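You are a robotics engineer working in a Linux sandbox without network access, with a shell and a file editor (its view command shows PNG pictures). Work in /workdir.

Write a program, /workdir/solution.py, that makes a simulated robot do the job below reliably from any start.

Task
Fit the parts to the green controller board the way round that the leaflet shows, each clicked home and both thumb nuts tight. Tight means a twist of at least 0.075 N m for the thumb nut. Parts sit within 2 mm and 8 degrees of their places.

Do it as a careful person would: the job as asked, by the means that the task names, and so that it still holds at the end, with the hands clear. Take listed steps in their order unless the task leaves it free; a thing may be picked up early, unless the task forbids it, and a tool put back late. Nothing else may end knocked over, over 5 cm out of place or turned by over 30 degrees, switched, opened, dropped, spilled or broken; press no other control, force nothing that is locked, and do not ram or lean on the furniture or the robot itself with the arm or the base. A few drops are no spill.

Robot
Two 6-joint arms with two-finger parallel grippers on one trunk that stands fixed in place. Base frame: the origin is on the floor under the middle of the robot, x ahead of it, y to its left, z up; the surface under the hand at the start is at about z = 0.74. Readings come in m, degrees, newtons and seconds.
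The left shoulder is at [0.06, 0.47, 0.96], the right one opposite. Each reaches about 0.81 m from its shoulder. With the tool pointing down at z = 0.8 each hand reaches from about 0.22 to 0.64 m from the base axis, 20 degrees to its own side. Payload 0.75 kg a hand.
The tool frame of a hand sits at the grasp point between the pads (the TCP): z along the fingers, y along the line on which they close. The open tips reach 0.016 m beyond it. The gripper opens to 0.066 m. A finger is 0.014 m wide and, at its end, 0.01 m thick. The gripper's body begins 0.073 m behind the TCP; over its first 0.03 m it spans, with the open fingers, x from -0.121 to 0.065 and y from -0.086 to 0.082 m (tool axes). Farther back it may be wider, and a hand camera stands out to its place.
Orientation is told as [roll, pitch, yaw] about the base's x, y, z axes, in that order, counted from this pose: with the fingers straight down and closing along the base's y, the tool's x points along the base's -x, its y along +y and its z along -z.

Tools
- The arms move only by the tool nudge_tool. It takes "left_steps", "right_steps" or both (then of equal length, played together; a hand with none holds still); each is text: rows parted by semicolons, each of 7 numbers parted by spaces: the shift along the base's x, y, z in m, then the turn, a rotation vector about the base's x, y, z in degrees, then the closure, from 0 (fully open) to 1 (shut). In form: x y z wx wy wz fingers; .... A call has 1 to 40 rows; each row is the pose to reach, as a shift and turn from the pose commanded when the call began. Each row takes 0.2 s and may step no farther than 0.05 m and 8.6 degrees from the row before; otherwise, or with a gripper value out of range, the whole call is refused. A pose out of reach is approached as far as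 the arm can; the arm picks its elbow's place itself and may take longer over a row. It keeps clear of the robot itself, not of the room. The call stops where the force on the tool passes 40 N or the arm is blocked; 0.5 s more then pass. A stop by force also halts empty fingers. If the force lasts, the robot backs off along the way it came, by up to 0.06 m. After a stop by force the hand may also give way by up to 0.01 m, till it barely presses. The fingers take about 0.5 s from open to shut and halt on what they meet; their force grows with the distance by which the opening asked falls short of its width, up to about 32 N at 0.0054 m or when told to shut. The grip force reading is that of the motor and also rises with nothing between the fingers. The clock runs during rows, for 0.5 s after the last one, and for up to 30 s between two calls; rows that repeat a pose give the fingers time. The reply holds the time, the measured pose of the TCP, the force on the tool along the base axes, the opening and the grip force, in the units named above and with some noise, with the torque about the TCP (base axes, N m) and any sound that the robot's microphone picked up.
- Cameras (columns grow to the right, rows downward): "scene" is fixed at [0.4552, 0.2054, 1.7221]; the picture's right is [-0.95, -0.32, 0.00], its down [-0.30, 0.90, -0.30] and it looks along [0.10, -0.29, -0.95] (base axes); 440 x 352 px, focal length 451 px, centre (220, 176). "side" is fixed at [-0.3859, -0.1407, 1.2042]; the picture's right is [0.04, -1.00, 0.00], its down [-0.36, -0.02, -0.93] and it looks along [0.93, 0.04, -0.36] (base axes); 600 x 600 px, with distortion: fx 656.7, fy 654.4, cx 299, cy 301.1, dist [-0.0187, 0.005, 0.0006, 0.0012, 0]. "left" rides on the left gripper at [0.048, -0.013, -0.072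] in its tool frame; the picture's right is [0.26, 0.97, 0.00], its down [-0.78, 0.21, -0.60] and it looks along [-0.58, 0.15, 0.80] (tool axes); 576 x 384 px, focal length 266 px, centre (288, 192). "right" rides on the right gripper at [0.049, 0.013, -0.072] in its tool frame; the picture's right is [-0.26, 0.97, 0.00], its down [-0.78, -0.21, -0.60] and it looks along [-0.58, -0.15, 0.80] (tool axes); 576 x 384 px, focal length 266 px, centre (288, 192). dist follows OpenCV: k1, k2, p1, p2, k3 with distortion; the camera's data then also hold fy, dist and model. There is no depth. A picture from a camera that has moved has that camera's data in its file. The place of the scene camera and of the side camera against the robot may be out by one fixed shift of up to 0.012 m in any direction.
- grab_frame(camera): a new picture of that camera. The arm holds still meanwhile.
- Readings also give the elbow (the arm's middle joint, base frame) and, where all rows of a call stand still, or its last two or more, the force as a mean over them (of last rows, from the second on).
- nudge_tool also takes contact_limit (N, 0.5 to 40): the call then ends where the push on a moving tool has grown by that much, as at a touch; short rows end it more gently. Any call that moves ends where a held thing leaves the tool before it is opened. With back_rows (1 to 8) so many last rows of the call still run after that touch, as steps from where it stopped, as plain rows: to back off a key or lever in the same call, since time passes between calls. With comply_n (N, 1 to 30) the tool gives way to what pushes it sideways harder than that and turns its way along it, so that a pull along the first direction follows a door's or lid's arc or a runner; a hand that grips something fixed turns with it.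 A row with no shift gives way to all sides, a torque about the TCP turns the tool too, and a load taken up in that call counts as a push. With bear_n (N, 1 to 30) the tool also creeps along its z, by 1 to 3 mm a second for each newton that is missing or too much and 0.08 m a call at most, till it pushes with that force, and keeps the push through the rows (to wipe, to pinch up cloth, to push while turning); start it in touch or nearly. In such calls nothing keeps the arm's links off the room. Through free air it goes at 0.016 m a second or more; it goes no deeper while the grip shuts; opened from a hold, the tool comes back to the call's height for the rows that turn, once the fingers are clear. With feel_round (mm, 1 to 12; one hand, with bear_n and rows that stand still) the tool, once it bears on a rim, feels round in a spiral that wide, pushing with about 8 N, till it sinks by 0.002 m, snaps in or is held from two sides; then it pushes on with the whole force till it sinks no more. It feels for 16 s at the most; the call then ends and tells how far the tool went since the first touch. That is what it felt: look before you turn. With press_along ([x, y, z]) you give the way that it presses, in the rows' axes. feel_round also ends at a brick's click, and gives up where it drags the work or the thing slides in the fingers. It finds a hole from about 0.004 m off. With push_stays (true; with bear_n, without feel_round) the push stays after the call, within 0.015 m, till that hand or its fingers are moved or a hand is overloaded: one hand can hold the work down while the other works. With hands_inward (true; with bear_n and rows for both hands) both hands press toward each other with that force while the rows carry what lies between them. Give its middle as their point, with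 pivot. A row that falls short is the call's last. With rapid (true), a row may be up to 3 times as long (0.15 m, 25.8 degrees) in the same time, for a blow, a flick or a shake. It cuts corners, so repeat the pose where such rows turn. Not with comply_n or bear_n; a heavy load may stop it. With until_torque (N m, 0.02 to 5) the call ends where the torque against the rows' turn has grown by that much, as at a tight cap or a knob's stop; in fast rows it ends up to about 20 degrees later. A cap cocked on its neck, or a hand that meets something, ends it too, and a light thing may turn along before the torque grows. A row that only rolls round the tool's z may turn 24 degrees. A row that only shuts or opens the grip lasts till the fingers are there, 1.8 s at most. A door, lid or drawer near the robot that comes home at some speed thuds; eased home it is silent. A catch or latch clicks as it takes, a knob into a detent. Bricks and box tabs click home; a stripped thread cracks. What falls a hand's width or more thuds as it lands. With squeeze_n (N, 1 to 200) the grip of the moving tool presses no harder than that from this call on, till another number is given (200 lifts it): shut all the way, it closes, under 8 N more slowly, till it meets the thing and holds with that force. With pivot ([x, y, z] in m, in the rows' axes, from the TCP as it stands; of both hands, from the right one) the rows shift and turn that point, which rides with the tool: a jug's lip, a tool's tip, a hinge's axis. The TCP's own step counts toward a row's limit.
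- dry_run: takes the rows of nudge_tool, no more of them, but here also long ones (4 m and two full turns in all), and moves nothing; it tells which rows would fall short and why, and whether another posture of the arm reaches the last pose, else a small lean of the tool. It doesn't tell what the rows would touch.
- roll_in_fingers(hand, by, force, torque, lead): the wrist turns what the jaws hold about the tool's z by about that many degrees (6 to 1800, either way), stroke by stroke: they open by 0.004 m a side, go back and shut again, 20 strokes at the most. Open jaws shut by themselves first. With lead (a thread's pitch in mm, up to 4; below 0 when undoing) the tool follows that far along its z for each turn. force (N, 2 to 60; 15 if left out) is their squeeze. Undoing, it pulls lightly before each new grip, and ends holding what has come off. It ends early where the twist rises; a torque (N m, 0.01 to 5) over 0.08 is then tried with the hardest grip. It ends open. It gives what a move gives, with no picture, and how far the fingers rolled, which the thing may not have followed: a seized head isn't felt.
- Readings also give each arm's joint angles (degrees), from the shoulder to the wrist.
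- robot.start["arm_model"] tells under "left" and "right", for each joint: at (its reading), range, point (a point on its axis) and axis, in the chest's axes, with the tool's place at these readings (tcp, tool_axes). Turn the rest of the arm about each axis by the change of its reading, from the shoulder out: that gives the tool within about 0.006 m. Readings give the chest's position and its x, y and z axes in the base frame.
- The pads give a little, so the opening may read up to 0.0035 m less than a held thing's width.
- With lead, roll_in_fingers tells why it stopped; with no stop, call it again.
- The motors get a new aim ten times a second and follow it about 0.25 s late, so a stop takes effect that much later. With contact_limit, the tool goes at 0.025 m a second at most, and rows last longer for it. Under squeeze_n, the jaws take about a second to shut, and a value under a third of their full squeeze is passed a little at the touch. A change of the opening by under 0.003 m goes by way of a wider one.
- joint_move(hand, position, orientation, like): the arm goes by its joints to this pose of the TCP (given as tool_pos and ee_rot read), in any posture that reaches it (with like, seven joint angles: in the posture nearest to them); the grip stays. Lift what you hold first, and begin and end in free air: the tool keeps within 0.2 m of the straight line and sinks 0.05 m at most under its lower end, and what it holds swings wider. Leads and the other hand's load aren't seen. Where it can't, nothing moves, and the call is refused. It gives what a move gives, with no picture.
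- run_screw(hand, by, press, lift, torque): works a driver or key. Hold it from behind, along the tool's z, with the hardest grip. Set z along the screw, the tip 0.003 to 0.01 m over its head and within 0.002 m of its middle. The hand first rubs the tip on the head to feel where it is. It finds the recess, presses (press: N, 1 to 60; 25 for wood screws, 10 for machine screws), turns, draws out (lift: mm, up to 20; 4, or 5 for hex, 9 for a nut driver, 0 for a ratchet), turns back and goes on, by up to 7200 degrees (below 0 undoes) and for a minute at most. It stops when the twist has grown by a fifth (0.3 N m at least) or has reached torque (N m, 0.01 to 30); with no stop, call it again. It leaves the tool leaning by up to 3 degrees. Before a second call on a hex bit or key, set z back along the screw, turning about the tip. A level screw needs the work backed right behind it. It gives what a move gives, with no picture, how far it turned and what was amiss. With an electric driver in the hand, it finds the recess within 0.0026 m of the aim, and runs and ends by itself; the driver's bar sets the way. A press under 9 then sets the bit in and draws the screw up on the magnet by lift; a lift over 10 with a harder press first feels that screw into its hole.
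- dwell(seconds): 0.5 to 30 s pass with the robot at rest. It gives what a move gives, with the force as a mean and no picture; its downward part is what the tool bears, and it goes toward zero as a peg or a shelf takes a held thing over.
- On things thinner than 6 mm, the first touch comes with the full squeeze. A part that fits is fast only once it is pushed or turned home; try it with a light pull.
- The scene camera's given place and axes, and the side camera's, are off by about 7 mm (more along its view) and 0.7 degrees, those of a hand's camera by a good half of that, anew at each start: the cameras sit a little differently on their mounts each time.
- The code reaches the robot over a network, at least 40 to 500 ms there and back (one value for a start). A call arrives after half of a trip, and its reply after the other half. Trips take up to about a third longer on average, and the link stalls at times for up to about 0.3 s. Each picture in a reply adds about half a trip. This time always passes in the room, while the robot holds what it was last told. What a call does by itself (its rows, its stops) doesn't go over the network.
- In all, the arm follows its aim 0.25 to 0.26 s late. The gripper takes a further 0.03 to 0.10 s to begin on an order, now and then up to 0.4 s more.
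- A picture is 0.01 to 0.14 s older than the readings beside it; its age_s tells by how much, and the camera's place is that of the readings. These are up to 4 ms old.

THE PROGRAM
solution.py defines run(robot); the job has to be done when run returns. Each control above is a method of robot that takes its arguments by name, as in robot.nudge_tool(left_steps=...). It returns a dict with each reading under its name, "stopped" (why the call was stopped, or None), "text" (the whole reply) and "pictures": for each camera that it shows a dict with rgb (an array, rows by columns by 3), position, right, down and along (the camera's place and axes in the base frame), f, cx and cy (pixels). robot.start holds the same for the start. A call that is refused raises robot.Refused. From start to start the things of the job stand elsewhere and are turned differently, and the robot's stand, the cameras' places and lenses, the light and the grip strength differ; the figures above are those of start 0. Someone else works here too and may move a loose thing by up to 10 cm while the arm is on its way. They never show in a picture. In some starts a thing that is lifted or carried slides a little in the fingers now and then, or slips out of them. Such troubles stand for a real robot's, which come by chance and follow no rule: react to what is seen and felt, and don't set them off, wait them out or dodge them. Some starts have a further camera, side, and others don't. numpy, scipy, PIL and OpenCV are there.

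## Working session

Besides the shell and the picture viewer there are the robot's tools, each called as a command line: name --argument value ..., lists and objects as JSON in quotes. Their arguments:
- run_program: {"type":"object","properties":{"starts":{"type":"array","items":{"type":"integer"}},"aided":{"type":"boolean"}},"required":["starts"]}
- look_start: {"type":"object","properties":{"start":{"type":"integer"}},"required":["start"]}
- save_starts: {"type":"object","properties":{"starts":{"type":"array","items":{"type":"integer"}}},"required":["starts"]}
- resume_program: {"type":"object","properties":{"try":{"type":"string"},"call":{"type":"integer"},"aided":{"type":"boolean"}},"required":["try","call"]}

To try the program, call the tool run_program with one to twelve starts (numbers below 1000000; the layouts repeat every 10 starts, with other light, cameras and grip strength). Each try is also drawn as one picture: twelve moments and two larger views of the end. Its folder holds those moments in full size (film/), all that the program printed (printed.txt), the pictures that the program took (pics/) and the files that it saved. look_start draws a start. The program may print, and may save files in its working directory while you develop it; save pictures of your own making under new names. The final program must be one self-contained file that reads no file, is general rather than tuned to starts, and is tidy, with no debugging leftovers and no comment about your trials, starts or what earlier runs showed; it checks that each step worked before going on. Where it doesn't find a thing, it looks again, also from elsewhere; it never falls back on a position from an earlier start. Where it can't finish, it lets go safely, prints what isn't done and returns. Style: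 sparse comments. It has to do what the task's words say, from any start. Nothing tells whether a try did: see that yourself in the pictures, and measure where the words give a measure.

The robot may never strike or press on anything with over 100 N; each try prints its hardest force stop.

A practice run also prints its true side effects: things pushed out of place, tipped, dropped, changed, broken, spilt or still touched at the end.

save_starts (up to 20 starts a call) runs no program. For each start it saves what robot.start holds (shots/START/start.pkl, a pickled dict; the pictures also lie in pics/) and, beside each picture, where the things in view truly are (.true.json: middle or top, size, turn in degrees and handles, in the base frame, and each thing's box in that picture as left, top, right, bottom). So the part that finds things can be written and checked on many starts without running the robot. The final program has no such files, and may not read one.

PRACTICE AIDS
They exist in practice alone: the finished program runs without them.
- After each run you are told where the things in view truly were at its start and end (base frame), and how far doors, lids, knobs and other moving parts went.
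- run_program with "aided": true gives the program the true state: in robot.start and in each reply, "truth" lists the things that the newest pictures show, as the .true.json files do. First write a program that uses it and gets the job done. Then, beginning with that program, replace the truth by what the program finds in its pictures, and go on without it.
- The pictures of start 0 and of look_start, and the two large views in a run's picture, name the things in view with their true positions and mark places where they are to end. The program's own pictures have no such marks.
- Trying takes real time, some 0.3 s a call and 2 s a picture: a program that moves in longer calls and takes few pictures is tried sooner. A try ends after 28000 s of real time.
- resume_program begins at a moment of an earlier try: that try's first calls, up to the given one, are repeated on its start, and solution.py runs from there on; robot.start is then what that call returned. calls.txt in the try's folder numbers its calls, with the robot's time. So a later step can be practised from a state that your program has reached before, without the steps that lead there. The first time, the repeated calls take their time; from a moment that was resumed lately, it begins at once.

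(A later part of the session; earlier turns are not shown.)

```bash
cd /workdir; cat src/board.py src/hand.py
```

```text
from match import *

# The board's frame: origin in the middle of its top, x to the right and y to the back, as on the leaflet.
TABLE, BOARD_TOP = 740.0, 762.0
OUTLINES = [(-84, 47, 24.6, 20.6), (-44, 47, 24.6, 20.6), (-4, 47, 24.6, 20.6), (42, 47, 35.65, 21.7),
            (88, 47, 35.65, 21.7), (-72, 2, 49.8, 23.65), (-16, 2, 27.6, 21.6), (62, -2, 83.6, 37.6)]
VIAS = np.array([pair.split(',') for pair in """
    -98.1,33.9 -97.8,-14.1 -97.7,-50.5 -96.8,20.9 -95.0,-37.9 -94.0,20.4 -88.1,-27.9 -85.9,-25.0
    -83.6,-13.9 -83.0,35.9 -74.0,17.0 -69.1,-45.7 -68.8,27.9 -68.8,37.5 -64.9,26.6 -64.7,-15.8
    -61.2,-41.8 -60.2,-47.5 -56.6,-41.1 -55.7,-36.6 -55.5,-50.8 -54.6,20.7 -54.3,-34.1 -54.1,-16.9
    -52.3,-48.0 -51.7,-56.1 -51.5,-14.5 -50.8,25.1 -50.5,24.0 -46.6,-15.4 -45.1,27.3 -44.5,19.6
    -43.2,-21.2 -36.8,25.5 -35.3,-23.4 -34.5,-14.4 -33.1,-3.4 -32.6,-28.0 -31.4,-7.8 -29.8,-35.7
    -26.5,-40.8 -26.1,24.1 -24.9,-49.7 -24.1,-36.4 -23.5,53.8 -20.8,-24.4 -20.2,-29.6 -20.2,14.7
    -20.0,-33.8 -17.9,-44.2 -17.0,-55.0 -14.3,30.7 -13.9,-53.3 -12.7,-19.7 -12.1,26.1 -11.7,-37.9
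    -9.7,-43.7 -9.1,16.3 -8.7,-32.9 -6.0,22.1 -2.6,14.3 -2.2,-23.8 -1.6,-25.9 1.0,-49.2 2.6,27.1
    4.1,-2.5 4.2,6.1 5.2,-13.5 7.3,-37.1 8.4,-22.7 8.4,34.2 9.8,-15.5 11.0,47.6 12.1,66.2 14.6,37.8
    14.8,-27.9 15.2,3.6 15.5,-15.8 16.8,-0.3 17.2,-17.3 18.0,13.4 18.3,-37.6 18.3,-19.6 18.9,-33.3
    19.7,-28.7 21.4,-35.2 22.9,18.2 24.6,-32.7 35.6,-37.6 36.5,-44.4 41.5,-48.5 45.9,26.3 53.5,-39.4
    55.7,-41.0 60.0,-29.2 60.1,29.6 61.1,63.2 61.4,48.2 62.8,33.7 64.3,-27.6 66.8,-21.7 66.9,65.9
    67.9,43.5 70.1,28.8 70.1,25.4 71.7,27.9 75.2,-32.2 81.5,-33.8 84.4,-34.2 86.1,-32.6 97.2,28.1
    99.7,-48.2
    """.split()], float)
CELL = 0.5
BOARD_GRID = np.dstack([*np.meshgrid(np.arange(-120, 120, CELL), np.arange(-80, 80, CELL)), np.zeros((320, 480))])


def board_print():
    x, y = BOARD_GRID[..., 0], BOARD_GRID[..., 1]
    marks = np.zeros(x.shape)
    for a, b, length, width in OUTLINES:
        off = np.maximum(np.abs(x - a) - length / 2, np.abs(y - b) - width / 2)
        marks += np.exp(-0.5 * (off / 0.45) ** 2)
    for a, b in VIAS:
        marks += np.exp(-0.5 * ((x - a) ** 2 + (y - b) ** 2) / 0.6 ** 2)
    return marks.clip(0, 1).astype(np.float32)


BOARD_PRINT = board_print()


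def laid_flat(view, camera, points, cell):
    """The picture's colours at a grid of points, with the table about white, and where they are in sight."""
    pixels = project(camera, points)
    spacing = np.maximum(*(norm(np.gradient(pixels, axis=axis), axis=2) for axis in (0, 1)))
    usable = view.shows(pixels) * (spacing < 8 * cell)
    image = view.image() / view.white
    soft = 0.4 * np.median(spacing[usable > 0]) if usable.any() else 1
    return sample(blur(image, max(soft, 0.3)), pixels) / (np.percentile(image, 75) + 1), usable


def greenness(rgb):
    return (rgb[..., 1] - 0.7 * rgb[..., 0] - 0.3 * rgb[..., 2]) / (rgb.mean(2) + 0.1)


def spot_board(view):
    """How well a green rectangle of the board's size shows, and its pose up to half a turn."""
    camera = view.camera
    ahead = camera[:2, 2] / max(-camera[2, 2], 0.7) * 0.5 * (camera[2, 3] - BOARD_TOP)
    points = level_grid(480, 4) + np.r_[camera[:2, 3] + ahead, BOARD_TOP]
    rgb, usable = laid_flat(view, camera, points, 4)
    green = np.float32(np.clip(greenness(rgb) / 0.1 - 2, -1, 1) * usable)
    best = (-1, None)
    for yaw in range(0, 180, 3):
        x, y, _ = np.abs(level_grid(160, 4) @ rz(yaw)).transpose(2, 0, 1)
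        off = np.maximum(x - 110, y - 68)
        wanted = np.where(off < 0, 1, -1.5 * (off < 22))
        _, score, _, (j, i) = cv2.minMaxLoc(cv2.filter2D(green, -1, wanted / np.abs(wanted).sum(),
                                                         borderType=cv2.BORDER_CONSTANT))
        if score > best[0]:
            best = (score, pose(rz(yaw), points[i, j]))
    return best


def bright_marks(view, camera):
    """The picture laid onto the board's plane, reduced to its small bright marks."""
    pixels = project(camera, BOARD_GRID)
    flat = sample(view.image(), pixels, cv2.BORDER_CONSTANT)
    ground = cv2.morphologyEx(flat, cv2.MORPH_OPEN, np.ones((9, 9)))
    marks = (flat - ground)[..., 0] / (blur(ground[..., 1], 4) + 20)
    clear = cv2.erode(view.shows(pixels), np.ones((5, 5)))
    return marks / np.sqrt(1 + marks ** 2) * clear


def match_patches(view, camera, half, reach, soft):
    """Board points, the pixels where they show, and how firmly in each direction."""
    seen, wanted = blur(bright_marks(view, camera), soft), blur(BOARD_PRINT, soft)
    seen = np.pad(seen, reach)
    points, found, firmness = [], [], []
    for row in np.linspace(half + 20, 300 - half, 280 // half - 1).astype(int):
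        for col in np.linspace(half + 20, 460 - half, 440 // half - 1).astype(int):
            patch = wanted[row - half:row + half, col - half:col + half]
            around = seen[row - half:row + half + 2 * reach, col - half:col + half + 2 * reach]
            if patch.sum() < 15 or around.max() < 0.05:
                continue
            score = cv2.matchTemplate(around, patch, cv2.TM_CCOEFF_NORMED)
            _, best, _, (j, i) = cv2.minMaxLoc(score[1:-1, 1:-1])
            s = score[i:i + 3, j:j + 3]
            if best < 0.45 or best < s.max() - 0.01:
                continue
            slope = np.array([s[1, 2] - s[1, 0], s[2, 1] - s[0, 1]]) / 2
            mixed = (s[0, 2] + s[2, 0] - s[0, 0] - s[2, 2]) / 4
            curve, axes = np.linalg.eigh([[2 * best - s[1, 0] - s[1, 2], mixed],
                                          [mixed, 2 * best - s[0, 1] - s[2, 1]]])
            curve = curve.clip(0)
            shift = np.array([j, i]) + 1 - reach + (axes @ (slope @ axes / (curve + 0.002))).clip(-1, 1)
            weight = patch / patch.sum()
            middle = np.tensordot(weight, BOARD_GRID[row - half:row + half, col - half:col + half], 2)
            points.append(middle[:2])
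            found.append(middle + np.r_[shift * CELL, 0])
            firmness.append((axes * np.sqrt(curve * 8) * best ** 2 * soft ** 0.5).T)
    if len(points) < 5:
        return None
    return np.array(points), project(camera, found), np.array(firmness)


def mark_errors(camera, marks):
    points, pixels, firmness = marks
    return np.einsum('nij,nj->ni', firmness, on_level(camera, pixels, 0)[:, :2] - points)


def fit_camera(camera, marks, doubt, noise):
    spread = np.array([1, 1, 1, 0.3, 0.3, 0.3]) * doubt
    x = np.zeros(6)
    for scale in (4 * noise, noise, noise):
        weights = 1 / np.hypot(1, norm(mark_errors(camera @ twist(x), marks), axis=1, keepdims=True) / scale)
        x = least_squares(lambda x: np.r_[(mark_errors(camera @ twist(x), marks) * weights / noise).ravel(),
                                          x / spread], x, method='lm', x_scale=1.0).x
    return camera @ twist(x)


def register(view, board, doubt):
    """The camera's pose in the board's frame and the marks that fix it, or None."""
    camera = inv(board) @ view.camera
    stages = [(50, 24, 2.5), (36, 10, 1.5), (24, 5, 0.8), (24, 3, 0.6)]
    for half, reach, soft in stages[0 if doubt > 5 else 1 if doubt > 1.5 else 2:]:
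        marks = match_patches(view, camera, half, reach, soft)
        if marks is None:
            return None
        camera = fit_camera(camera, marks, doubt, 0.25 * soft)
    good = norm(mark_errors(camera, marks), axis=1) < 0.25
    if good.sum() < max(8, 0.6 * len(good)):
        return None
    return camera, tuple(part[good] for part in marks)


def finger_lines(mount, width):
    """Pixels along the outlines of the open fingers, with their outward normals."""
    pixels, normals = [], []
    for sign in (1, -1):
        near, far = np.array([8.18, sign * width / 2, 15.56]), np.array([-1.52, sign * width / 2, 15.56])
        back, rising = near + (0, sign * 2.24, 0), np.array([0.2, sign * 0.44, -1])
        inner = np.array([-0.36, sign * 0.1, -1])
        for a, b, outward, count in ((back + 2 * rising, back + 26 * rising, sign, 14),
                                     (0.75 * near + 0.25 * far, 0.25 * near + 0.75 * far, -sign, 4),
                                     (far + 3 * inner, far + 50 * inner, -sign, 24)):
            pixels.append(project(mount, np.linspace(a, b, count)))
            normals.append(np.tile(outward * across(pixels[-1][-1] - pixels[-1][0]), (count, 1)))
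    return np.vstack(pixels), np.vstack(normals)


def remount(side, x):
    return pose(rotation(x[3:]) @ MOUNT[side][:3, :3], MOUNT[side][:3, 3] + x[:3])


def find_fingers(hand, views):
    """Find where the camera sits on its mount from the outlines of the open fingers."""
    greys = [view.image().mean(2) for view in views]
    width = np.mean([view.width for view in views])
    brightest = np.log(blur(np.max(greys, 0), 1.5) + 15)

    def contrast(shift, gap):
        pixels, normals = finger_lines(shifted(MOUNT[hand.side], shift), width)
        return (sample(brightest, pixels + gap * normals) - sample(brightest, pixels - gap * normals)).mean()

    shift = np.zeros(3)
    for step, count in ((2.5, 4), (1.0, 2)):
        trials = shift + step * (np.indices([2 * count + 1] * 3).reshape(3, -1).T - count)
        shift = max(trials, key=lambda trial: contrast(trial, 2 * step))
    hand.mount_shift = np.r_[shift, 0, 0, 0]
    for reach in (7, 5):
        pixels, normals = finger_lines(hand.mount, width)
        t = np.arange(-reach, reach + 0.1, 0.5)
        profile = np.array([sample(grey, pixels[:, None] + normals[:, None] * t[:, None]) for grey in greys])
        dark, light = profile[..., :3].mean(-1), profile[..., -3:].mean(-1)
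        share = ((profile - dark[..., None]) / (light - dark + 1e-6)[..., None]).clip(0, 1)
        offsets = np.ma.array(-0.5 * (share - 0.5).sum(-1),
                              mask=(light < 2 * dark + 20) | (profile[..., -6:].std(-1) > 0.1 * light))
        offsets = np.ma.median(offsets, 0)
        hand.outline = (width, pixels + normals * offsets.filled(0)[:, None], ~np.ma.getmaskarray(offsets))
        calibrate(hand)
    return hand.outline[2].sum() > 40 and np.median(np.abs(finger_errors(hand, hand.mount))) < 0.5


def finger_errors(hand, mount):
    width, found, good = hand.outline
    pixels, normals = finger_lines(mount, width)
    return ((found - pixels) * normals).sum(1)[good]


def calibrate(hand, board=None, move_board=False):
    """Fit the joints' zero errors and the camera's mount to all that the hand has seen."""
    def placed(x):
        return shifted(board, x[12:15]) @ pose(rz(x[15]))

    def errors(x):
        mount = remount(hand.side, x[6:12])
        parts = [finger_errors(hand, mount) / 0.6, x[:6] / (0.1 if move_board else 1, 0.5, 0.5, 3, 3, 3),
                 x[6:12] / (4, 4, 4, 0.25, 0.25, 0.25)]
        for joints, marks in hand.sightings:
            camera = inv(placed(x)) @ forward(hand.side, joints + x[:6]) @ mount
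            parts.append(mark_errors(camera, marks).ravel() * 20 / np.sqrt(len(marks[0]) + 10))
        if move_board:
            return np.concatenate(parts + [x[12:] / 100, [(placed(x)[2, 3] - BOARD_TOP) / 0.2]])
        return np.concatenate(parts + [x[12:] * 1000])

    x = least_squares(errors, np.r_[hand.offsets, hand.mount_shift, np.zeros(4)], loss='soft_l1', max_nfev=40,
                      x_scale='jac').x
    hand.offsets, hand.mount_shift = x[:6], x[6:12]
    return placed(x) if move_board else board
from board import *

OPEN = 66.0
JOINT_RANGE = np.array([[-120, -60, 22, -85, 14, -170], [120, 69, 160, 85, 122, 170]])
STIFFNESS = np.array([3, 6, 6, 1, 3, 0.5])  # N m a degree


class Setback(Exception):
    """A step did not work as planned."""


class Hand:
    """One arm with its gripper and camera. Poses are true ones, unless called command or reading."""

    def __init__(self, robot, side):
        self.robot, self.side, self.reply = robot, side, robot.start
        self.offsets, self.mount_shift, self.sightings = np.zeros(6), np.zeros(6), []
        self.closure, self.way, self.load, self.snapped = 0.0, np.ones(6), None, False
        self.take_stock()

    def take_stock(self):
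        self.command, self.aim = self.reading, self.joints

    @property
    def reading(self):
        turn = Rotation.from_euler('xyz', self.reply[self.side + '_ee_rot'], degrees=True).as_matrix()
        return pose(turn @ DOWN, np.array(self.reply[self.side + '_tool_pos']) * 1000)

    @property
    def joints(self):
        return inverse(self.side, self.reading)

    @property
    def tool(self):
        return self.pose_at(self.joints)

    @property
    def mount(self):
        return remount(self.side, self.mount_shift)

    @property
    def width(self):
        return self.reply[self.side + '_gripper_width'] * 1000

    @property
    def force(self):
        return np.array(self.reply.get(self.side + '_mean force', self.reply[self.side + '_force']))

    def call(self, control, **arguments):
        """Use a control, and keep track of whether a part was last heard to snap in or to pop out."""
        try:
            self.reply = getattr(self.robot, control)(**arguments)
        except self.robot.Refused as refusal:
            raise Setback(refusal) from None
        for line in re.findall('^heard.*', self.reply['text'], re.MULTILINE):
            for sound in re.findall('snap|click|pop', line):
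                self.snapped = sound != 'pop'

    def pose_at(self, q):
        return forward(self.side, q + self.offsets)

    def solve(self, T):
        return inverse(self.side, T) - self.offsets

    def reaches(self, T):
        q = self.solve(T)
        return ((q > JOINT_RANGE[0]) & (q < JOINT_RANGE[1])).all(-1)

    def outward(self, point):
        d = (point - SHOULDER[self.side]) * (1, 1, 0)
        return d / norm(d)

    def lead(self, q):
        """How far each joint's command must lead it to overcome friction on the way to q."""
        self.way = np.where(np.abs(q - self.aim) > (0.05, 0.02, 0.3, 0.1, 0.05, 0.1), np.sign(q - self.aim), self.way)
        self.aim = q
        span = norm((forward(self.side, q)[:3, 3] - SHOULDER[self.side])[:2])
        return np.where(self.way > 0, (0.12, -0.25, 0.1, 0.15, 0.15, 0.15),
                        (-0.12, -min(0.3 + 0.0045 * span, 2.9), -0.65, -0.15, -0.2, -0.15))

    def rows(self, commands):
        return [np.r_[(T - self.command)[:3, 3] / 1000, rotvec(T @ inv(self.command)), self.closure] for T in commands]

    def steps(self, rows):
        return {self.side + '_steps': ';'.join(' '.join('%.6f' % v for v in row) for row in rows)}

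    def passes(self, aims):
        """Whether the robot would go through these joint aims without meeting its own frame."""
        way = [q for a, b in zip([self.aim] + aims, aims) for q in np.linspace(a, b, 40 // len(aims) + 1)[1:]]
        rows = self.rows([forward(self.side, q) for q in way])
        for before, row in zip(rows, rows[1:]):
            if norm(row[3:6] - before[3:6]) > 180:
                row[3:6] *= 1 - 360 / norm(row[3:6])
        return not re.search('body|no clear posture', self.robot.dry_run(**self.steps(rows))['text'])

    def send(self, commands, **options):
        for first in range(0, len(commands), 40):
            batch = commands[first:first + 40]
            self.call('nudge_tool', **self.steps(self.rows(batch)), **options)
            self.command = batch[-1]
            if self.reply['stopped'] or 'out of reach' in self.reply['text']:
                reason = self.reply['stopped'] or 'out of reach'
                self.jump(self.joints)
                raise Setback('the arm stopped short: %s' % reason)

    def jump(self, q):
        """Go by the robot's own joint move, which also tells exactly where the command is."""
        command = forward(self.side, q)
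        angles = Rotation.from_matrix(command[:3, :3] @ DOWN).as_euler('xyz', degrees=True)
        self.take_stock()
        self.call('joint_move', hand=self.side, position=list(command[:3, 3] / 1000), orientation=list(angles))
        self.take_stock()
        if self.reply['stopped']:
            raise Setback('the arm stopped short: %s' % self.reply['stopped'])
        self.command = command

    def sweep(self, aims, hold=0, **options):
        """Turn the joints through the aims."""
        commands, a = [], inverse(self.side, self.command)
        for q in aims:
            b = q + self.lead(q)
            fine = [forward(self.side, joints) for joints in np.linspace(a, b, 11)]
            steps = np.array([untwist(inv(A) @ B) for A, B in zip(fine, fine[1:])])
            count = int(10 * max(norm(steps[:, :3], axis=1).max() / 42, norm(steps[:, 3:], axis=1).max() / 8)) + 1
            commands += [forward(self.side, joints) for joints in np.linspace(a, b, count + 1)[1:]]
            a = b
        self.send(commands + commands[-1:] * hold, **options)

    def straight(self, A, B, pace=15):
        """Joint aims along the straight way from pose A to pose B."""
        shift, turn = (B - A)[:3, 3], rotvec(B @ inv(A))
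        count = int(max(norm(shift) / pace, norm(turn) / 6)) + 1
        shares = np.r_[[0.1 / count] if norm(shift) > 8 else [], np.arange(1, count + 1) / count]
        return [self.solve(pose(rotation(turn * s) @ A[:3, :3], A[:3, 3] + shift * s)) for s in shares]

    def line(self, T, pace=15, **options):
        self.sweep(self.straight(self.pose_at(self.aim), T, pace), **options)

    def rise(self, height):
        self.line(lifted(self.pose_at(self.aim), height))

    def glide(self, T, gain=0.0, push=0.0):
        """Go on to T with the lead that the joints have now, and push down with push newtons more.

        The waist and elbow stick in a descent, so the other joints make up the tool's error, by gain.
        """
        J, free, trim = jacobian(self.side, self.aim)[:3], [1, 3, 4], np.zeros(6)
        error = (self.pose_at(self.aim) - self.tool)[:3, 3]
        trim[free] = np.linalg.solve(J[:, free].T @ J[:, free] + 0.3 * np.eye(3), J[:, free].T @ error)
        trim = gain * trim.clip(-1.5, 1.5) - np.degrees(J[2]) / 1000 * push / STIFFNESS
        start, q = inverse(self.side, self.command), self.solve(T)
        change, self.aim = q - self.aim + trim, q
        self.send([forward(self.side, start + share * change) for share in (0.5, 1, 1)])

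    def descend(self, T, tolerance=1.1, tries=3):
        """Come down on T in steady strokes, each joint's friction taken up first; returns what is missing."""
        for again in range(tries):
            if again:
                self.line(lifted(T, 30))
            self.sweep([self.solve(lifted(T, height)) + (0, 0, -bend, 0, bend, 0)
                        for height, bend in ((37, 2), (31, 0.5), (23, 0))], hold=1)
            for height, gain in ((14, 1), (6, 0.6), (0, 0.5)):
                self.glide(lifted(T, height), gain)
            error = (T - self.tool)[:3, 3]
            if norm(error * (1, 1, 0.5)) < tolerance:
                break
        return error

    def rest(self):
        """Move the command to the middle of the joints' friction, so that the arm stops creeping."""
        q = self.joints
        sag = (0, 0.0023 * norm((self.tool[:3, 3] - SHOULDER[self.side])[:2]), 0.28, 0, 0, 0)
        self.send([forward(self.side, a) for a in np.linspace(inverse(self.side, self.command), q - sag, 4)[1:]])
        self.aim = q

    def spin(self, angle, **options):
        """Roll the wrist alone to this angle."""
        start = inverse(self.side, self.command)
        rolls = np.linspace(start[5], angle, int(abs(angle - start[5]) / 22) + 2)[1:]
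        for batch in np.array_split(rolls, int(abs(angle - start[5]) / 165) + 1):
            self.send([forward(self.side, np.r_[start[:5], roll]) for roll in batch], **options)
        self.aim = np.r_[self.aim[:5], angle]

    def meets_twist(self, angle, torque):
        """Roll the wrist towards this angle; true if it is stopped by that torque."""
        try:
            self.spin(angle, until_torque=torque)
        except Setback as stop:
            if 'torque' not in str(stop):
                raise
            return True
        return False

    def grip(self, width, **options):
        self.closure = float(np.clip(1 - width / OPEN, 0, 1))
        self.send([self.command] * 3, **options)

    def look(self):
        return View(self, self.robot.grab_frame(camera=self.side)['pictures'][self.side], self.width)
```

```bash
cd /workdir; cat src/scene.py src/survey.py
```

```text
from hand import *

CARRY, HIGH, BENCH = 845.0, 1060.0, 445.0
LEAFLET_LEAN = rotation((-27, 0, 0))
BEAM = (pose(), (-200, -600, TABLE), (155, 600, 912))
BODY = np.vstack([box_skin(*corners, step) for *corners, step in (
    ((-23, -79, -100), (23, 79, -73), 14), ((-121, -38, -130), (65, 38, -73), 14),
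    ((40, -23, -70), (58, 23, -62), 16), ((-35, -35, -240), (35, 35, -140), 35))])


@lru_cache(1000)
def finger_points(width):
    ends = np.array([finger(sign, width, 88)[0].reshape(2, 4, 3) for sign in (1, -1)])
    return np.linspace(ends[:, 0], ends[:, 1], 18).reshape(-1, 3)


def near_beam(T):
    return (apply(T, np.vstack([BODY, finger_points(OPEN)])) - BEAM[2])[:, [0, 2]].max(1).min() < 45


class Part:
    def __init__(self, name, T, score=0.0, share=1.0):
        self.name, self.shape, self.T, self.score, self.share = name, SHAPES[name], T, score, share
        self.home, self.turned = False, 0

    @property
    def box(self):
        return self.T, self.shape.low, self.shape.high

    @property
    def fallen(self):
        return tilt(self.T) > 1 or self.T[2, 3] > TABLE + 8

    def distance(self, point):
        return self.shape.distance(apply(inv(self.T), [point]))[0]

    @property
    def centre(self):
        return apply(self.T, self.shape.centre)


class Scene:
    """What is known of the room, and moves that keep clear of it."""

    def __init__(self, robot):
        self.hands = [Hand(robot, side) for side in ('left', 'right')]
        self.board = self.leaflet = self.active = None
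        self.loose, self.placed, self.ground, self.seen = [], {}, [], 0
        self.trying, self.failures, self.doubts = pose(), [], []

    @property
    def fitted(self):
        return list(self.placed.values())

    def boxes(self, skip=None):
        boxes = [(pose(), (-2000, -2000, 0), (2000, 2000, TABLE)), BEAM]
        if self.board is not None:
            boxes += [(self.board, (-120, -78, -30), (120, 78, -18)), (self.board, (-110, -68, -30), (110, 68, 2))]
            boxes += [(self.board, (x - 3, y - 3, 0), (x + 3, y + 3, 19)) for x, y in ((29, -2), (95, -2), (78, -48))]
            boxes.append(self.leaflet)
        return boxes + [part.box for part in self.loose + self.fitted if part is not skip]

    def gauge(self, skip=None, table=True):
        """A function that tells how far some points keep from everything but skip."""
        frames, lows, highs = (np.array(column, float) for column in zip(*self.boxes(skip)[0 if table else 1:]))
        frames = inv(frames)
        turns = frames[:, :3, :3].transpose(1, 0, 2).reshape(-1, 3)
        origins = (frames[:, :3, 3] - (lows + highs) / 2).T[..., None]
        halves = (highs - lows).T[..., None] / 2

        def gap(points):
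            off = np.abs((turns @ points.T).reshape(3, len(frames), -1) + origins) - halves
            return (np.sqrt((off.clip(0) ** 2).sum(0)) + off.max(0).clip(None, 0)).min()
        return gap

    def raised(self, hand, T, z):
        U = lifted(T, max(0, z - T[2, 3]))
        for _ in range(60):
            if hand.reaches(U):
                break
            U = shifted(U, -4 * hand.outward(U[:3, 3]))
        return hand.solve(U)

    def tucked(self, hand, T, z):
        out = hand.outward(T[:3, 3])
        return hand.solve(tool_pose(SHOULDER[hand.side] * (1, 1, 0) + 330 * out + (0, 0, z), heading(out)))

    def route(self, hand, T):
        """Joint aims that take the hand, and what it holds, to T over everything."""
        A, gap = hand.pose_at(hand.aim), self.gauge()
        points = np.vstack([BODY, finger_points(hand.width)])
        if hand.load:
            points = np.vstack([points, apply(hand.load.T, box_skin(*hand.load.box[1:], 12))])
        ends = [hand.aim, hand.solve(T)]
        room = min(12, *(gap(apply(hand.pose_at(q), points)) - 2 for q in ends))
        low = [[]] if min(A[2, 3], T[2, 3]) > CARRY - 5 or np.abs(ends[1] - ends[0])[:5].max() < 4 else []
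        over = [[self.raised(hand, U, z) for U in (A, T)] for z in (CARRY, 870, 930, HIGH)]
        around = [[over[1][0], self.tucked(hand, A, z), self.tucked(hand, T, z), over[1][1]] for z in (950, HIGH)]
        for between in low + over + around:
            way = [ends[0], *between, ends[1]]
            poses = [hand.pose_at(q) for a, b in zip(way, way[1:]) for q in np.linspace(a, b, int(max(abs(b - a)) / 3) + 2)]
            if all(gap(apply(U, points)) > room for U in poses):
                if not any(map(near_beam, poses)) or hand.passes(way[1:]):
                    return way[1:]
        raise Setback('no clear way')

    def travel(self, hand, T):
        if self.active not in (None, hand):
            self.park(self.active)
        self.active, self.trying = hand, T
        way = self.route(hand, T)
        if hand.tool[2, 3] < CARRY - 10 and len(way) > 1:
            hand.line(hand.pose_at(way.pop(0)))
        last = way.pop() if T[2, 3] < CARRY - 10 and len(way) > 1 else None
        eased = [a + share * (b - a) for a, b in zip([hand.aim] + way, way) for share in (0.04, 1)]
        hand.sweep(eased, hold=2 if last is None else 0)
        if last is not None:
            hand.line(T, hold=2)

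    def lift(self, hand):
        if hand.tool[2, 3] < CARRY - 10:
            hand.line(hand.pose_at(self.raised(hand, hand.tool, CARRY)))

    def perch(self, hand, turn=30, span=220, lean=0):
        """A pose high over everything, with the arm turned inward."""
        yaw = turn if hand.side == 'right' else -turn
        return tool_pose(SHOULDER[hand.side] * (1, 1, 0) + rz(yaw) @ (span, 0, HIGH), yaw, lean)

    def room(self, gap, T, points):
        """How far the points of a tool at T keep from things and from the sides of the bench."""
        points = apply(T, points)
        if self.board is None:
            return gap(points)
        return min(gap(points), BENCH - np.abs(apply(inv(self.board), points)[:, 0]).max())

    def allowed(self, hand, T):
        """Whether the robot will come down on a pose; close to its own frame it has to be asked."""
        return not near_beam(T) or hand.passes([self.raised(hand, shifted(T, (-6, 0, 0)), z) for z in (HIGH, 930, CARRY, 0)])

    def wariness(self, T):
        """The cost of trying again at a pose where something has gone wrong."""
        return sum(4 * np.exp(-(norm(rotvec(T @ inv(U))) / 20) ** 2) for U in self.failures if norm((T - U)[:2, 3]) < 40)

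    def park(self, hand):
        self.active = hand
        self.travel(hand, self.perch(hand))
        self.active = None

    def viewpoint(self, hand, point, distance, spins=range(-150, 151, 30), leans=range(-15, 46, 15), floor=0):
        """A pose from which the hand's camera sees the point steeply and clear of the fingers, or None."""
        choices = []
        for lean, spin, aside, stretch in product(leans, spins, (14, 24), (1, 1.2, 1.5, 1.9)):
            R = tool_pose((0, 0, 0), heading(hand.outward(point)), lean)[:3, :3] @ rz(spin)
            sight = ry(-aside)[:, 2]
            T = pose(R, point - R @ (hand.mount[:3, 3] + distance * stretch * sight))
            slant = np.degrees(np.arccos(-(R @ sight)[2]))
            cost = stretch + (max(0, slant - 22) / 25) ** 2 + np.abs(hand.solve(T) - hand.aim).max() / 400
            T = lifted(T, max(0, floor - T[2, 3]))
            choices.append((cost + abs(lean) / 200 + self.wariness(T), T))
        gap, points = self.gauge(), np.vstack([BODY, finger_points(OPEN)])
        for _, T in sorted(choices, key=lambda choice: choice[0]):
            sight = np.linspace(point + (0, 0, 40), (T @ hand.mount)[:3, 3], 12)[2:]
            if hand.reaches(T) and self.room(gap, T, points) > 16 and gap(sight) > 14 and self.allowed(hand, T):
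                return T
        return None

    def look_at(self, hand, point, distance, **choices):
        T = self.viewpoint(hand, point, distance, **choices)
        if T is None:
            return None
        self.travel(hand, T)
        return hand.look()
from scene import *

FIELD = level_grid(400, 2)[45:265]
# Inward turns and leans of a hand that looks for the board.
SCANS = [((30, 10), (45, -10), (60, 10)), ((60, -10), (45, 10), (30, -10)), ((35, 30), (55, 30), (75, 10))]


def leaflet_frame(offset, yaw):
    return pose(rz(yaw) @ LEAFLET_LEAN, (0, offset, TABLE - BOARD_TOP))


def find_leaflet(views, board):
    """The leaflet as a box: the leaning plane behind the board on which the pictures agree best."""
    def texture(view):
        logs, clear = np.log(view.image().mean(2) + 10), np.float32(cv2.erode(view.clear, np.ones((9, 9))))
        detail = blur(logs, 1.5) - blur(logs * clear, 7) / (blur(clear, 7) + 1e-6)
        return np.tanh(detail * 5) * clear

    textures = [(inv(board) @ view.camera, texture(view)) for view in views]
    u, v = np.meshgrid(np.arange(-420, 421, 6.0), np.arange(46, 280, 6.0))
    sheet = np.dstack([u, 0 * u, v])

    def agreement(plane):
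        points = apply(leaflet_frame(*plane), sheet)
        seen = np.array([sample(image, project(camera, points), cv2.BORDER_CONSTANT) for camera, image in textures])
        return (seen.sum(0) ** 2 - (seen ** 2).sum(0)).sum() / ((seen ** 2).sum() + 10)

    plane = max(product(range(60, 220, 6), range(-28, 29, 4)), key=agreement)
    for step in (2, 0.7):
        plane = max(plane + step * level_grid(2, 1)[..., :2].reshape(-1, 2) * (1, 0.5), key=agreement)
    frame = board @ leaflet_frame(*plane)
    flats = [laid_flat(view, view.camera, apply(frame, sheet), 2) for view in views]
    green = sum((greenness(rgb) > 0.15) * usable for rgb, usable in flats) / (sum(usable for _, usable in flats) + 0.5)
    printed = u[0, (green > 0.5).sum(0) >= 4]
    if agreement(plane) < 0.3 or len(printed) < 15:
        return None
    first, last = printed[0] - 30, printed[-1] + 30
    return frame, (min(first, last - 440), 0, 0), (max(last, first + 440), 100, 300)


def thingness(view, points):
    """How much each point of the table looks like a small thing, and how well it is seen."""
    rgb, usable = laid_flat(view, view.camera, points, 0.4)
    usable = cv2.erode(usable, np.ones((3, 3)))
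    tint, edges = np.dsplit(features(np.float32(rgb)) * usable[..., None], 2)
    plain = cv2.medianBlur(np.uint8(norm(tint, axis=2) * 255 + (1 - usable) * 40), 31) < 60
    colour = norm(blur(tint, 2) - blur(tint, 10), axis=2)
    corners = blur(norm(edges, axis=2), 3.5) - norm(blur(edges, 3.5), axis=2)
    return (0.5 * colour + corners) * plain, blur(usable, 4) ** 3


def best_views(views, point, count):
    def worth(view):
        share = view.shows(project(view.camera, point + level_grid(20, 10))).mean()
        return share ** 3 / max(norm(view.camera[:3, 3] - point), 120)

    views = sorted(views, key=worth, reverse=True)[:count]
    return [view for view in views if worth(view) >= 0.4 * worth(views[0])]


def upright(names):
    return [(name, pose(None, (0, 0, TABLE))) for name in names]


def identify(point, views, kinds):
    """The part that best explains what the views show at a point, or None. Kinds are names with poses."""
    views = best_views(views, point, 3)
    patches, guesses = [Patch(view, view.camera, point, 75, 1.5) for view in views[:2]], []
    for name, rest in kinds:
        shape = SHAPES[name]
        T = shifted(rest, (point - apply(rest, shape.centre)) * (1, 1, 0))
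        trials = best_turn(shape, T, patches, level_grid(4 + 0.6 * shape.radius, 1.5), (0, 0, 1),
                           turns(shape, T, min(36, 800 / shape.radius)))
        guesses.append((name, max(trials, key=score_of)))
    guesses.sort(key=lambda guess: -guess[1].score)
    patches, found = [Patch(view, view.camera, point, 75, 0.8) for view in views], []
    for name, guess in guesses[:3]:
        shape = SHAPES[name]
        if guess.share > 0.1 and guess.score > 0.5 * guesses[0][1].score:
            for angle in turns(shape, guess.T, 90 if shape.radius < 18 else 180):
                T = turned(guess.T, apply(guess.T, shape.centre), (0, 0, angle))
                found.append(Part(name, *refine(shape, T, patches, level_grid(4, 0.4), steps=(14, 7))))
    best = max(found, key=score_of, default=None)
    return best if best and best.share > 0.38 and best.score > 0.12 * best.shape.radius ** 2 else None


class Surveyor(Scene):
    def wake(self):
        """Lift both hands clear of the table."""
        for hand in self.hands * 4:
            if norm((hand.tool - self.perch(hand))[:3, 3]) > 40:
                try:
                    hand.jump(hand.solve(self.perch(hand)))
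                except Setback:
                    pass
        for hand in self.hands:
            hand.grip(OPEN)

    def scan(self, hand, turn, lean):
        self.travel(hand, self.perch(hand, turn, 350, lean))
        return hand.look()

    def find_board(self):
        views, unknown = {hand: [] for hand in self.hands}, self.hands
        for ways in SCANS:
            spots = []
            for hand in self.hands:
                views[hand] += [self.scan(hand, *way) for way in ways]
                spots += [spot_board(view) for view in views[hand][-len(ways):]]
            unknown = [hand for hand in unknown if not find_fingers(hand, views[hand])]
            if unknown and ways is SCANS[0]:
                continue
            for _, board in sorted(spots, key=lambda spot: -spot[0])[:4]:
                hand = min(self.hands, key=lambda hand: norm(board[:3, 3] - SHOULDER[hand.side]))
                try:
                    self.study_board(hand, board, views[hand])
                    self.main, self.helper = hand, self.hands[1 - self.hands.index(hand)]
                    return
                except Setback:
                    self.board, hand.sightings, hand.offsets = None, [], np.zeros(6)
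        raise Setback('the board was not found')

    def study_board(self, hand, guess, views):
        """Find the board and the leaflet exactly, and with them the arm's errors."""
        far = self.look_at(hand, guess[:3, 3], 330, floor=HIGH, spins=(0,), leans=(0, -10, 10, 20))
        score, board = spot_board(far) if far else (0, None)
        if score < 0.5:
            raise Setback('no board is there')
        if board[:2, 1] @ board[:2, 3] < 0:
            board = board @ pose(rz(180))
        self.board, self.leaflet = board, (board @ leaflet_frame(20, 0), (-450, 0, 0), (450, 100, 300))
        view = self.look_at(hand, apply(board, (0, -10, 0)), 215) or far
        score, seen = spot_board(view)
        for turn in (0, 180):
            found = register(view, seen @ pose(rz(turn)), 12)
            if found:
                break
        else:
            raise Setback('the print on the board was not made out')
        hand.sightings = [(view.joints, found[1])]
        self.board = calibrate(hand, seen @ pose(rz(turn)), True)
        self.leaflet = (self.board @ leaflet_frame(55, 0), (-450, 0, 0), (450, 100, 300))
        views = views + [far, view]
        back = heading(self.board[:3, 1])
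        for x, y, distance, yaw, lean in ((50, 0, 200, 0, 0), (-30, 0, 220, 10, 10), (70, -20, 150, -60, 0),
                                          (-50, -10, 160, 40, 25), (40, -30, 150, 90, -12), (0, -20, 140, -20, 10)):
            point = apply(self.board, (x, y, 0))
            spin = wrap(heading(hand.outward(point)) - back - yaw)
            view = self.look_at(hand, point, distance, spins=(spin, spin / 2), leans=(lean, lean + 12, lean + 25))
            found = view and register(view, self.board, 8 if len(hand.sightings) < 3 else 4)
            if found:
                views.append(view)
                hand.sightings.append((view.joints, found[1]))
                self.board = calibrate(hand, self.board, True)
        if len(hand.sightings) < 4:
            raise Setback('the board was seen from too few sides')
        self.leaflet = find_leaflet(views, self.board) or self.leaflet

    def field(self):
        return apply(self.board, FIELD) * (1, 1, 0) + (0, 0, TABLE + 12)

    def observe(self, views, kinds, faintest=0.2):
        """Bring the list of loose parts up to date with what the views show."""
        points = self.field()
        views = [view.without([BEAM, self.leaflet]) for view in views]
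        board = [(self.board, (-118, -76, -22), (118, 76, -19)), (self.board, (-110, -68, -3), (110, 68, 3))]
        board += [part.box for part in self.fitted]
        marks, covers = np.array([thingness(view.without(board), points) for view in views]).swapaxes(0, 1)
        marks, cover = (marks * covers).sum(0) / (covers.sum(0) + 0.3), covers.sum(0)
        self.seen += cover
        peaks = ndimage.maximum_filter(marks, 13)
        for part in list(self.loose):
            cell = np.unravel_index(norm(points - part.centre, axis=2).argmin(), cover.shape)
            if cover[cell] > 0.9 and peaks[cell] < 0.06:
                self.lose(part)
        spots = (marks == peaks) & (marks > faintest)
        for point in points[spots][np.argsort(-marks[spots])]:
            if all(part.distance(point) > 12 for part in self.loose):
                part = identify(point, views, kinds)
                if part and all(other.distance(part.centre) > 3 for other in self.loose):
                    self.loose.append(part)
                    if part.share > 0.55 and part.score > 0.3 * part.shape.radius ** 2:
                        self.ground.append(part.centre[:2])

    def lose(self, part):
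        self.loose.remove(part)
        self.seen = np.minimum(self.seen, norm(self.field() - part.centre, axis=2) / 100 - 1.3)

    def doubt(self, part):
        """Forget a part that a closer look did not bear out, and be wary of finding it there again."""
        self.doubts.append(part)
        self.lose(part)

    def doubted(self, part):
        return sum(other.name == part.name and norm(other.centre - part.centre) < 15 for other in self.doubts)

    def look_round(self, aims, spins=range(-150, 151, 30)):
        views = []
        for point in aims:
            for hand in sorted(self.hands, key=lambda hand: hand is not self.main):
                view = hand.sightings and self.look_at(hand, point, 240, spins=spins)
                if view:
                    views.append(view)
                    break
        return views

    def survey(self):
        aims = [(200, -10), (190, -170), (0, -130), (0, -230), (-190, -170), (-190, -10)]
        self.observe(self.look_round([apply(self.board, (x, y, -10)) for x, y in aims]), upright(SHAPES))

    def seek(self, name):
        """Look over the least known parts of the table until parts of this kind turn up; returns them."""
        points, views = self.field(), []
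        x, y = FIELD[..., 0], FIELD[..., 1]
        behind = apply(inv(self.leaflet[0]), points)[..., 1] > -15
        likely = (np.abs(x) < 360) & (y > -280) & (points[..., 0] > 175) & ~(behind & (y > 60))
        likely &= np.maximum(np.abs(x) - 122, np.abs(y) - 80) > 0
        for attempt in range(24):
            parts = [part for part in self.loose if part.name == name and self.doubted(part) <= 1 + attempt // 6]
            if parts:
                return [part for part in parts if part.score >= 0.4 * max(map(score_of, parts))]
            need = blur(np.float32(likely * np.exp(-1.5 * self.seen)), 25)
            aim = points[np.unravel_index((need * likely).argmax(), need.shape)]
            spins = [(spin + 90 * attempt + 180) % 360 - 180 for spin in (-30, 0, 30)]
            fresh = self.look_round([aim], spins) or self.look_round([aim])
            self.seen = self.seen + 0.7 * (norm(points - aim, axis=2) < 60)
            if fresh:
                views = views[-1:] + fresh
                self.observe(views, upright(SHAPES), 0.2)
                self.observe(views, upright([name]), 0.08)
        raise Setback('no %s was found' % name)
```

```bash
cd /workdir; cat src/plan.py; cat rig.py
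```

```text
from survey import *

# For each kind of part: the heights between which it is gripped, how far it goes in,
# and the height and opening at which the fingertips can press it home.
Fit = namedtuple('Fit', 'tips top depth face straddle')
FITS = {'driver': Fit(13.2, 22, 6, 22, 0), 'relay': Fit(15, 26, 7, 31, 0), 'processor': Fit(6.3, 10.9, 6, 11.1, 0),
        'radio': Fit(6.3, 10.1, 6, 10.1, 11), 'display': Fit(6.3, 10.1, 6, 10.1, 27), 'nut': Fit(6.5, 13, 2, 13, 0),
        'wide terminal': Fit(11, 21, 8, 23, 0), 'narrow terminal': Fit(11, 21, 8, 23, 0),
        'fuse': Fit(12.5, 22, 10, 22, 0), 'knob': Fit(5, 15, 12, 17, 0)}
PAD = np.array([(x, 0, 15.6 - up) for up in np.arange(0, 16, 0.5) for x in np.arange(-7, 12, 0.2)
                if -1.5 - 0.36 * up <= x <= 8.2 + 0.2 * up])
LEANS = (3, *range(-48, 55, 6))
Grasp = namedtuple('Grasp', 'hold width cost')
Choice = namedtuple('Choice', 'cost grasp place')
Plan = namedtuple('Plan', 'cost hand grasp start goal final')
cost_of = attrgetter('cost')


def lean_of(hold):
    """The lean of the tool at which a part that it holds so is upright."""
    return heading((-hold[2, 2], -hold[2, 0]))


def gripped(name):
    """The corners of the solids that lie between the pads."""
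    return np.vstack([corners for corners, *_ in SHAPES[name].solids
                      if corners[:, 2].max() > FITS[name].tips and corners[:, 2].min() < FITS[name].top])


def pads_at(yaw, lean, point, span):
    """The tool's pose with its tips at the point's height and the lowest span of its pads centred on it."""
    pad = apply(tool_pose((0, 0, 0), 0, lean), PAD)
    low = pad[:, 2].min()
    return tool_pose(point - rz(yaw) @ (pad[pad[:, 2] < low + span, 0].mean(), 0, low), yaw, lean)


@lru_cache(None)
def grasps(name):
    """Poses of the tool in the part's frame, with the pads flat on two opposite faces."""
    fit, corners, found = FITS[name], gripped(name), []
    middle = np.r_[(corners.max(0) + corners.min(0))[:2] / 2, fit.tips]
    for yaw, lean in product(range(0, SHAPES[name].period or 1, 90), LEANS):
        hold, width = pads_at(yaw, lean, middle, fit.top - fit.tips), np.ptp((corners @ rz(yaw))[:, 1])
        if name == 'nut' and 0 <= lean <= 6:
            hold = shifted(hold, 1.3 * hold[:3, 0])  # nearer to the axis about which the wrist rolls
        if width < 50:
            by_ends = fit.top < 11 and yaw % 180 > 0
            found.append(Grasp(hold, width, (lean / 25) ** 2 + by_ends * (width / 20) ** 2))
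    return found


def makeshift_grasps(part):
    """Grasps of a fallen part's main solid, with the pads closing level along one of its axes."""
    body, found = apply(part.T, part.shape.solids[0][0]), []
    middle = body.mean(0)
    tips = max(middle[2] - 5, apply(part.T, part.shape.corners)[:, 2].min() + 2)
    turns = range(0, 360, 90) if part.shape.period else range(0, 360, 10)
    for axis, lean in product([part.T[:3, :3] @ rz(turn)[0] for turn in turns], LEANS):
        yaw = heading(axis) - 90
        width = np.ptp((body @ rz(yaw))[:, 1])
        if abs(axis[2]) < (0.7 if part.shape.period else 0.1) and width < 50:
            hold = inv(part.T) @ pads_at(yaw, lean, np.r_[middle[:2], tips], 8)
            found.append(Grasp(hold, width, (lean / 35) ** 2 + (axis[2] / 0.2) ** 2 + (width / 20) ** 2))
    return found


def presses(name):
    fit, shape = FITS[name], SHAPES[name]
    middle = np.array([2 * (name == 'driver'), 0, fit.face])
    return [Grasp(pads_at(yaw, lean, middle, 0.4), fit.straddle, (lean / 20) ** 2)
            for yaw, lean in product(range(0, shape.period or 1, 180 if fit.straddle else 90), LEANS)]


def letting_go(shape, grasp):
    """A pose in which to let go of a part over a level, as upright and as low as the gripper allows."""
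    upright, choices = lean_of(grasp.hold), []
    for lean in np.unique(np.clip(upright, -np.arange(30, 91, 5), np.arange(30, 91, 5))):
        tool = tool_pose((0, 0, 0), 0, lean)
        T = tool @ inv(grasp.hold)
        foot = apply(T, shape.corners)[:, 2].min()
        floor = min(foot, apply(tool, BODY)[:, 2].min() - 7, apply(tool, finger_points(grasp.width))[:, 2].min() - 1.5)
        if foot - floor < 25:
            choices.append(Choice(((upright - lean) / 15) ** 2 + (foot - floor) / 4, grasp,
                                  shifted(T, -np.r_[apply(T, shape.centre)[:2], floor])))
    return min(choices, key=cost_of, default=Choice(np.inf, grasp, pose()))


def strain(hand, T):
    """How awkward it is for the arm to come down on each pose; infinite if it can't."""
    _, _, elbow, _, pitch, roll = hand.solve(T).T
    cost = ((49 - elbow).clip(0) / 9) ** 2 + ((30 - pitch).clip(0) / 10) ** 2 + (roll / 300) ** 2
    return np.where(hand.reaches(T) & hand.reaches(lifted(T, 35)), cost, np.inf)


class Planner(Surveyor):
    def hindrance(self, gap, T, width):
        """How tight or doubtful it is for the tool to come down on a pose; infinite if it would touch something."""
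        fingers, body = (min(self.room(gap, lifted(T, height), points) for height in (0, 15, 35))
                         for points in (finger_points(width + 8), BODY))
        return (2.5 / fingers) ** 2 + (12 / body) ** 2 + self.wariness(T) if fingers > 1 and body > 4 else np.inf

    def choose(self, hand, gap, shape, place, grasp, skews=(0,)):
        """The cost of a grasp on a part at a place, which may count as turned by its symmetry or by a skew."""
        turns, skews = np.array(list(product(shape.alike, skews))).T
        places = np.array([turned(place @ pose(rz(turn)), apply(place, shape.centre), (0, 0, skew))
                           for turn, skew in zip(turns, skews)])
        costs = strain(hand, places @ grasp.hold) + (skews / 7) ** 2 + grasp.cost
        best = Choice(np.inf, grasp, place)
        for i in np.argsort(costs):
            if costs[i] + 0.5 < best.cost:
                cost = costs[i] + self.hindrance(gap, places[i] @ grasp.hold, grasp.width + abs(skews[i]) / 2)
                if cost < best.cost and self.allowed(hand, places[i] @ grasp.hold):
                    best = Choice(cost, grasp, places[i])
        return best

    def fits(self, part, seat):
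        """The cost of each grasp at the seat. The flatter the camera sees the part, the less exactly."""
        gap, choices = self.gauge(part), []
        for grasp in grasps(part.name):
            fit, lean = self.choose(self.main, gap, part.shape, seat, grasp), lean_of(grasp.hold)
            more = (lean / 4) ** 4 if part.name == 'nut' else np.tan(np.radians(27 + lean)) ** 2
            choices.append(fit._replace(cost=fit.cost + more))
        return choices

    def picks(self, hand, part):
        """The cost of each grasp for moving a part on the table; the pads will square a narrow part."""
        gap, shape = self.gauge(part), part.shape
        if part.fallen:
            shape = copy(shape)
            shape.period = 360
            return [self.choose(hand, gap, shape, part.T, grasp) for grasp in makeshift_grasps(part)]
        return [self.choose(hand, gap, shape, part.T, grasp,
                            (0,) if not shape.period else range(-30, 31, 10) if grasp.width < 22 else (-10, 0, 10))
                for grasp in grasps(part.name)]

    def plan(self, part, seat):
        """The easiest next move of a part: to its seat, or first to a free spot on the table."""
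        gap, fits = self.gauge(part), self.fits(part, seat)
        best = Plan(np.inf, self.main, None, None, None, False)
        for fit in sorted(fits, key=cost_of):
            if fit.cost < best.cost and not part.fallen:
                pick = self.choose(self.main, gap, part.shape, part.T, fit.grasp._replace(cost=fit.cost))
                best = min(best, Plan(pick.cost, self.main, fit.grasp, pick.place, fit.place, True), key=cost_of)
        for hand, toll in ((self.main, 5), (self.helper, 9)):
            if min(fits, key=cost_of).cost + toll < best.cost:
                staged = self.staging(part, hand, self.picks(hand, part), fits)
                best = min(best, staged._replace(cost=staged.cost + toll), key=cost_of)
        return best

    def spots(self, part):
        """Free places that are surely on the table, each with a cost."""
        corners = apply(self.board, [(x, y, 0) for x in (-115, 115) for y in (-75, 75)])[:, :2]
        hull, gap = ConvexHull(np.vstack([corners, *self.ground])).equations, self.gauge(part, table=False)
        for spot in self.field()[::12, ::12][self.seen[::12, ::12] > 0.5] * (1, 1, 0) + (0, 0, TABLE):
            free = gap(spot[None] + (0, 0, 5)) - part.shape.radius * (2 if part.fallen else 1)
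            if free > 10 and (hull[:, :2] @ spot[:2] + hull[:, 2]).max() < 0 and spot[0] > BEAM[2][0] + 130:
                yield spot, (30 if part.fallen else 10) / free + norm(spot - part.centre) / 500

    def staging(self, part, hand, picks, fits):
        """The best way for a hand to leave a part on the table, where the main hand can take it up for a fit."""
        best = Plan(np.inf, hand, None, None, None, False)
        picks = [(pick, letting_go(part.shape, pick.grasp)) for pick in picks if pick.cost < np.inf]
        picks = sorted(picks, key=lambda pair: pair[0].cost + pair[1].cost)[:30]
        fits = [(fit, pose(rz(turn)) @ fit.grasp.hold) for fit in sorted(fits, key=cost_of)[:12]
                for turn in range(0, 360, part.shape.period or 45)]
        spots = [(pose(rz(yaw), spot), cost) for spot, cost in self.spots(part) for yaw in range(0, 360, 20)]
        if not picks or not spots:
            return best
        places, bounds = map(np.array, zip(*spots))
        firsts = np.array([pick.cost + end.cost + strain(hand, places @ end.place @ pick.grasp.hold)
                           for pick, end in picks])
        seconds = np.array([fit.cost + strain(self.main, places @ hold) for fit, hold in fits])
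        bounds += firsts.min(0) + seconds.min(0)
        gap = self.gauge(part)
        for i in np.argsort(bounds)[:400]:
            if bounds[i] + 0.7 < best.cost:
                (pick, end), (fit, hold) = picks[firsts[:, i].argmin()], fits[seconds[:, i].argmin()]
                A, B = places[i] @ end.place @ pick.grasp.hold, places[i] @ hold
                cost = bounds[i] + self.hindrance(gap, A, pick.grasp.width) + self.hindrance(gap, B, fit.grasp.width)
                if cost < best.cost and self.allowed(hand, A) and self.allowed(self.main, B):
                    best = Plan(cost, hand, pick.grasp, pick.place, places[i] @ end.place, False)
        return best
"""dev harness: records every call and picture"""
import os,sys,pickle,time,traceback; sys.path.insert(0,'/workdir/src')
import numpy as np, cv2
np.set_printoptions(precision=2,suppress=True,linewidth=200)
NAMES={'driver module':'driver','plug-in relay':'relay','processor module':'processor','radio module':'radio','display module':'display','thumb nut':'nut','wide terminal block':'wide terminal','narrow terminal block':'narrow terminal','cartridge fuse':'fuse','push-on knob':'knob'}
class Rec:
    def __init__(s,robot):
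        s.robot=robot; s.start=robot.start; s.Refused=robot.Refused; s.calls=[]; s.pics=[]; s.tag=''; s.truth=robot.start.get('truth'); s.hands={}; s.extra={}; s.n=0; s.last=robot.start
    def __getattr__(s,name):
        f=getattr(s.robot,name)
        def g(**k):
            before={h:H.command.copy() for h,H in s.hands.items()}
            r=f(**k); s.n+=1
            if 'truth' in r: s.truth=r['truth']
            if name=='grab_frame':
                c=k['camera']; p=dict(r['pictures'][c]); H=s.hands.get(c)
                os.makedirs('own',exist_ok=True); p['file']=os.path.abspath('own/%d.png'%s.n); cv2.imwrite(p['file'],p.pop('rgb')); p.update(tag=s.tag,cam=c,n=s.n,truth=r.get('truth'))
                if H: p.update(w=H.width,offsets=H.offsets.copy(),mount_shift=H.mount_shift.copy())
                s.pics.append(p)
            else:
                if name!='dry_run': s.last=r
                s.calls.append(dict(name=name,args=k,tag=s.tag,n=s.n,before=before,offsets={h:H.offsets.copy() for h,H in s.hands.items()},reply={a:b for a,b in r.items() if a not in('pictures','arm_model','truth')}))
            return r
        return g
    def save(s): pickle.dump(dict(log=s.pics,calls=s.calls,extra=s.extra),open('log.pkl','wb'))
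def news(reply):
    """the reply's lines that are not plain readings"""
    return ' | '.join(l for l in reply['text'].split('\n') if not l.startswith(('left_','right_','chest','clock','left joints','right joints')))
def load(run,pictures=True):
    L=pickle.load(open(f'/workdir/runs/{run}/log.pkl','rb'))
    for p in L['log']:
        if 'file' in p: p['rgb']=cv2.imread(f'/workdir/runs/{run}/own/%d.png'%p['n']) if pictures else None
        elif p['rgb'].ndim==1: p['rgb']=cv2.imdecode(p['rgb'],1)
    return L
def fmt(x):
    if isinstance(x,np.ndarray): return '['+' '.join('%.1f'%v for v in x.ravel())+']'
    if isinstance(x,(float,np.floating)): return '%.2f'%x if abs(x)<10 else '%.0f'%x
    return str(x)
def wire(R,*mods):
    f=open('notes.txt','w')
    def note(*a): print(R.n,*map(fmt,a),file=f,flush=True)
    def tag(t): R.tag=t
    for m in mods: m.note=note; m.tag=tag
    return note
def checkpoint(S,R,name):
    hs=[(h,h.robot) for h in S.hands]
    for h,_ in hs: h.robot=None
    keep=[h.reply for h in S.hands]
    for h in S.hands: h.reply={k:v for k,v in h.reply.items() if k!='pictures'}
    pickle.dump((S,R.n),open(f'cp_{name}.pkl','wb'))
    for h,r in hs: h.robot=r
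def restore(R,run,name):
    S,n=pickle.load(open(f'/workdir/runs/{run}/cp_{name}.pkl','rb'))
    for h in S.hands: h.robot=R
    R.n=n; R.hands={h.side:h for h in S.hands}; return S
def drive(robot,work,subset=None):
    R=Rec(robot); f=open('notes.txt','w'); box={}
    def note(*a):
        print(R.n,*map(fmt,a),file=f,flush=True)
        if a[0]=='SETBACK' and not isinstance(a[1],work.Setback): print(R.n,'CRASH',traceback.format_exc().replace('\n',' / ')[-700:],file=f,flush=True)
        S=box['S']
        if a[0]=='STEP':
            R.extra.update(board=S.board,main=S.main.side); checkpoint(S,R,a[1])
    def tag(t): R.tag=t
    work.note=note; work.tag=tag
    init=work.Fitter.__init__
    def made(S,robot): init(S,robot); box['S']=S; R.hands={h.side:h for h in S.hands}
    work.Fitter.__init__=made
    if subset is not None:
        fit=work.Fitter.fit
        work.Fitter.fit=lambda S,step: fit(S,step) if work.STEPS.index(step) in subset else None
    try: work.run(R)
    finally:
        note('END',R.last['clock'],time.process_time()); R.save()
```

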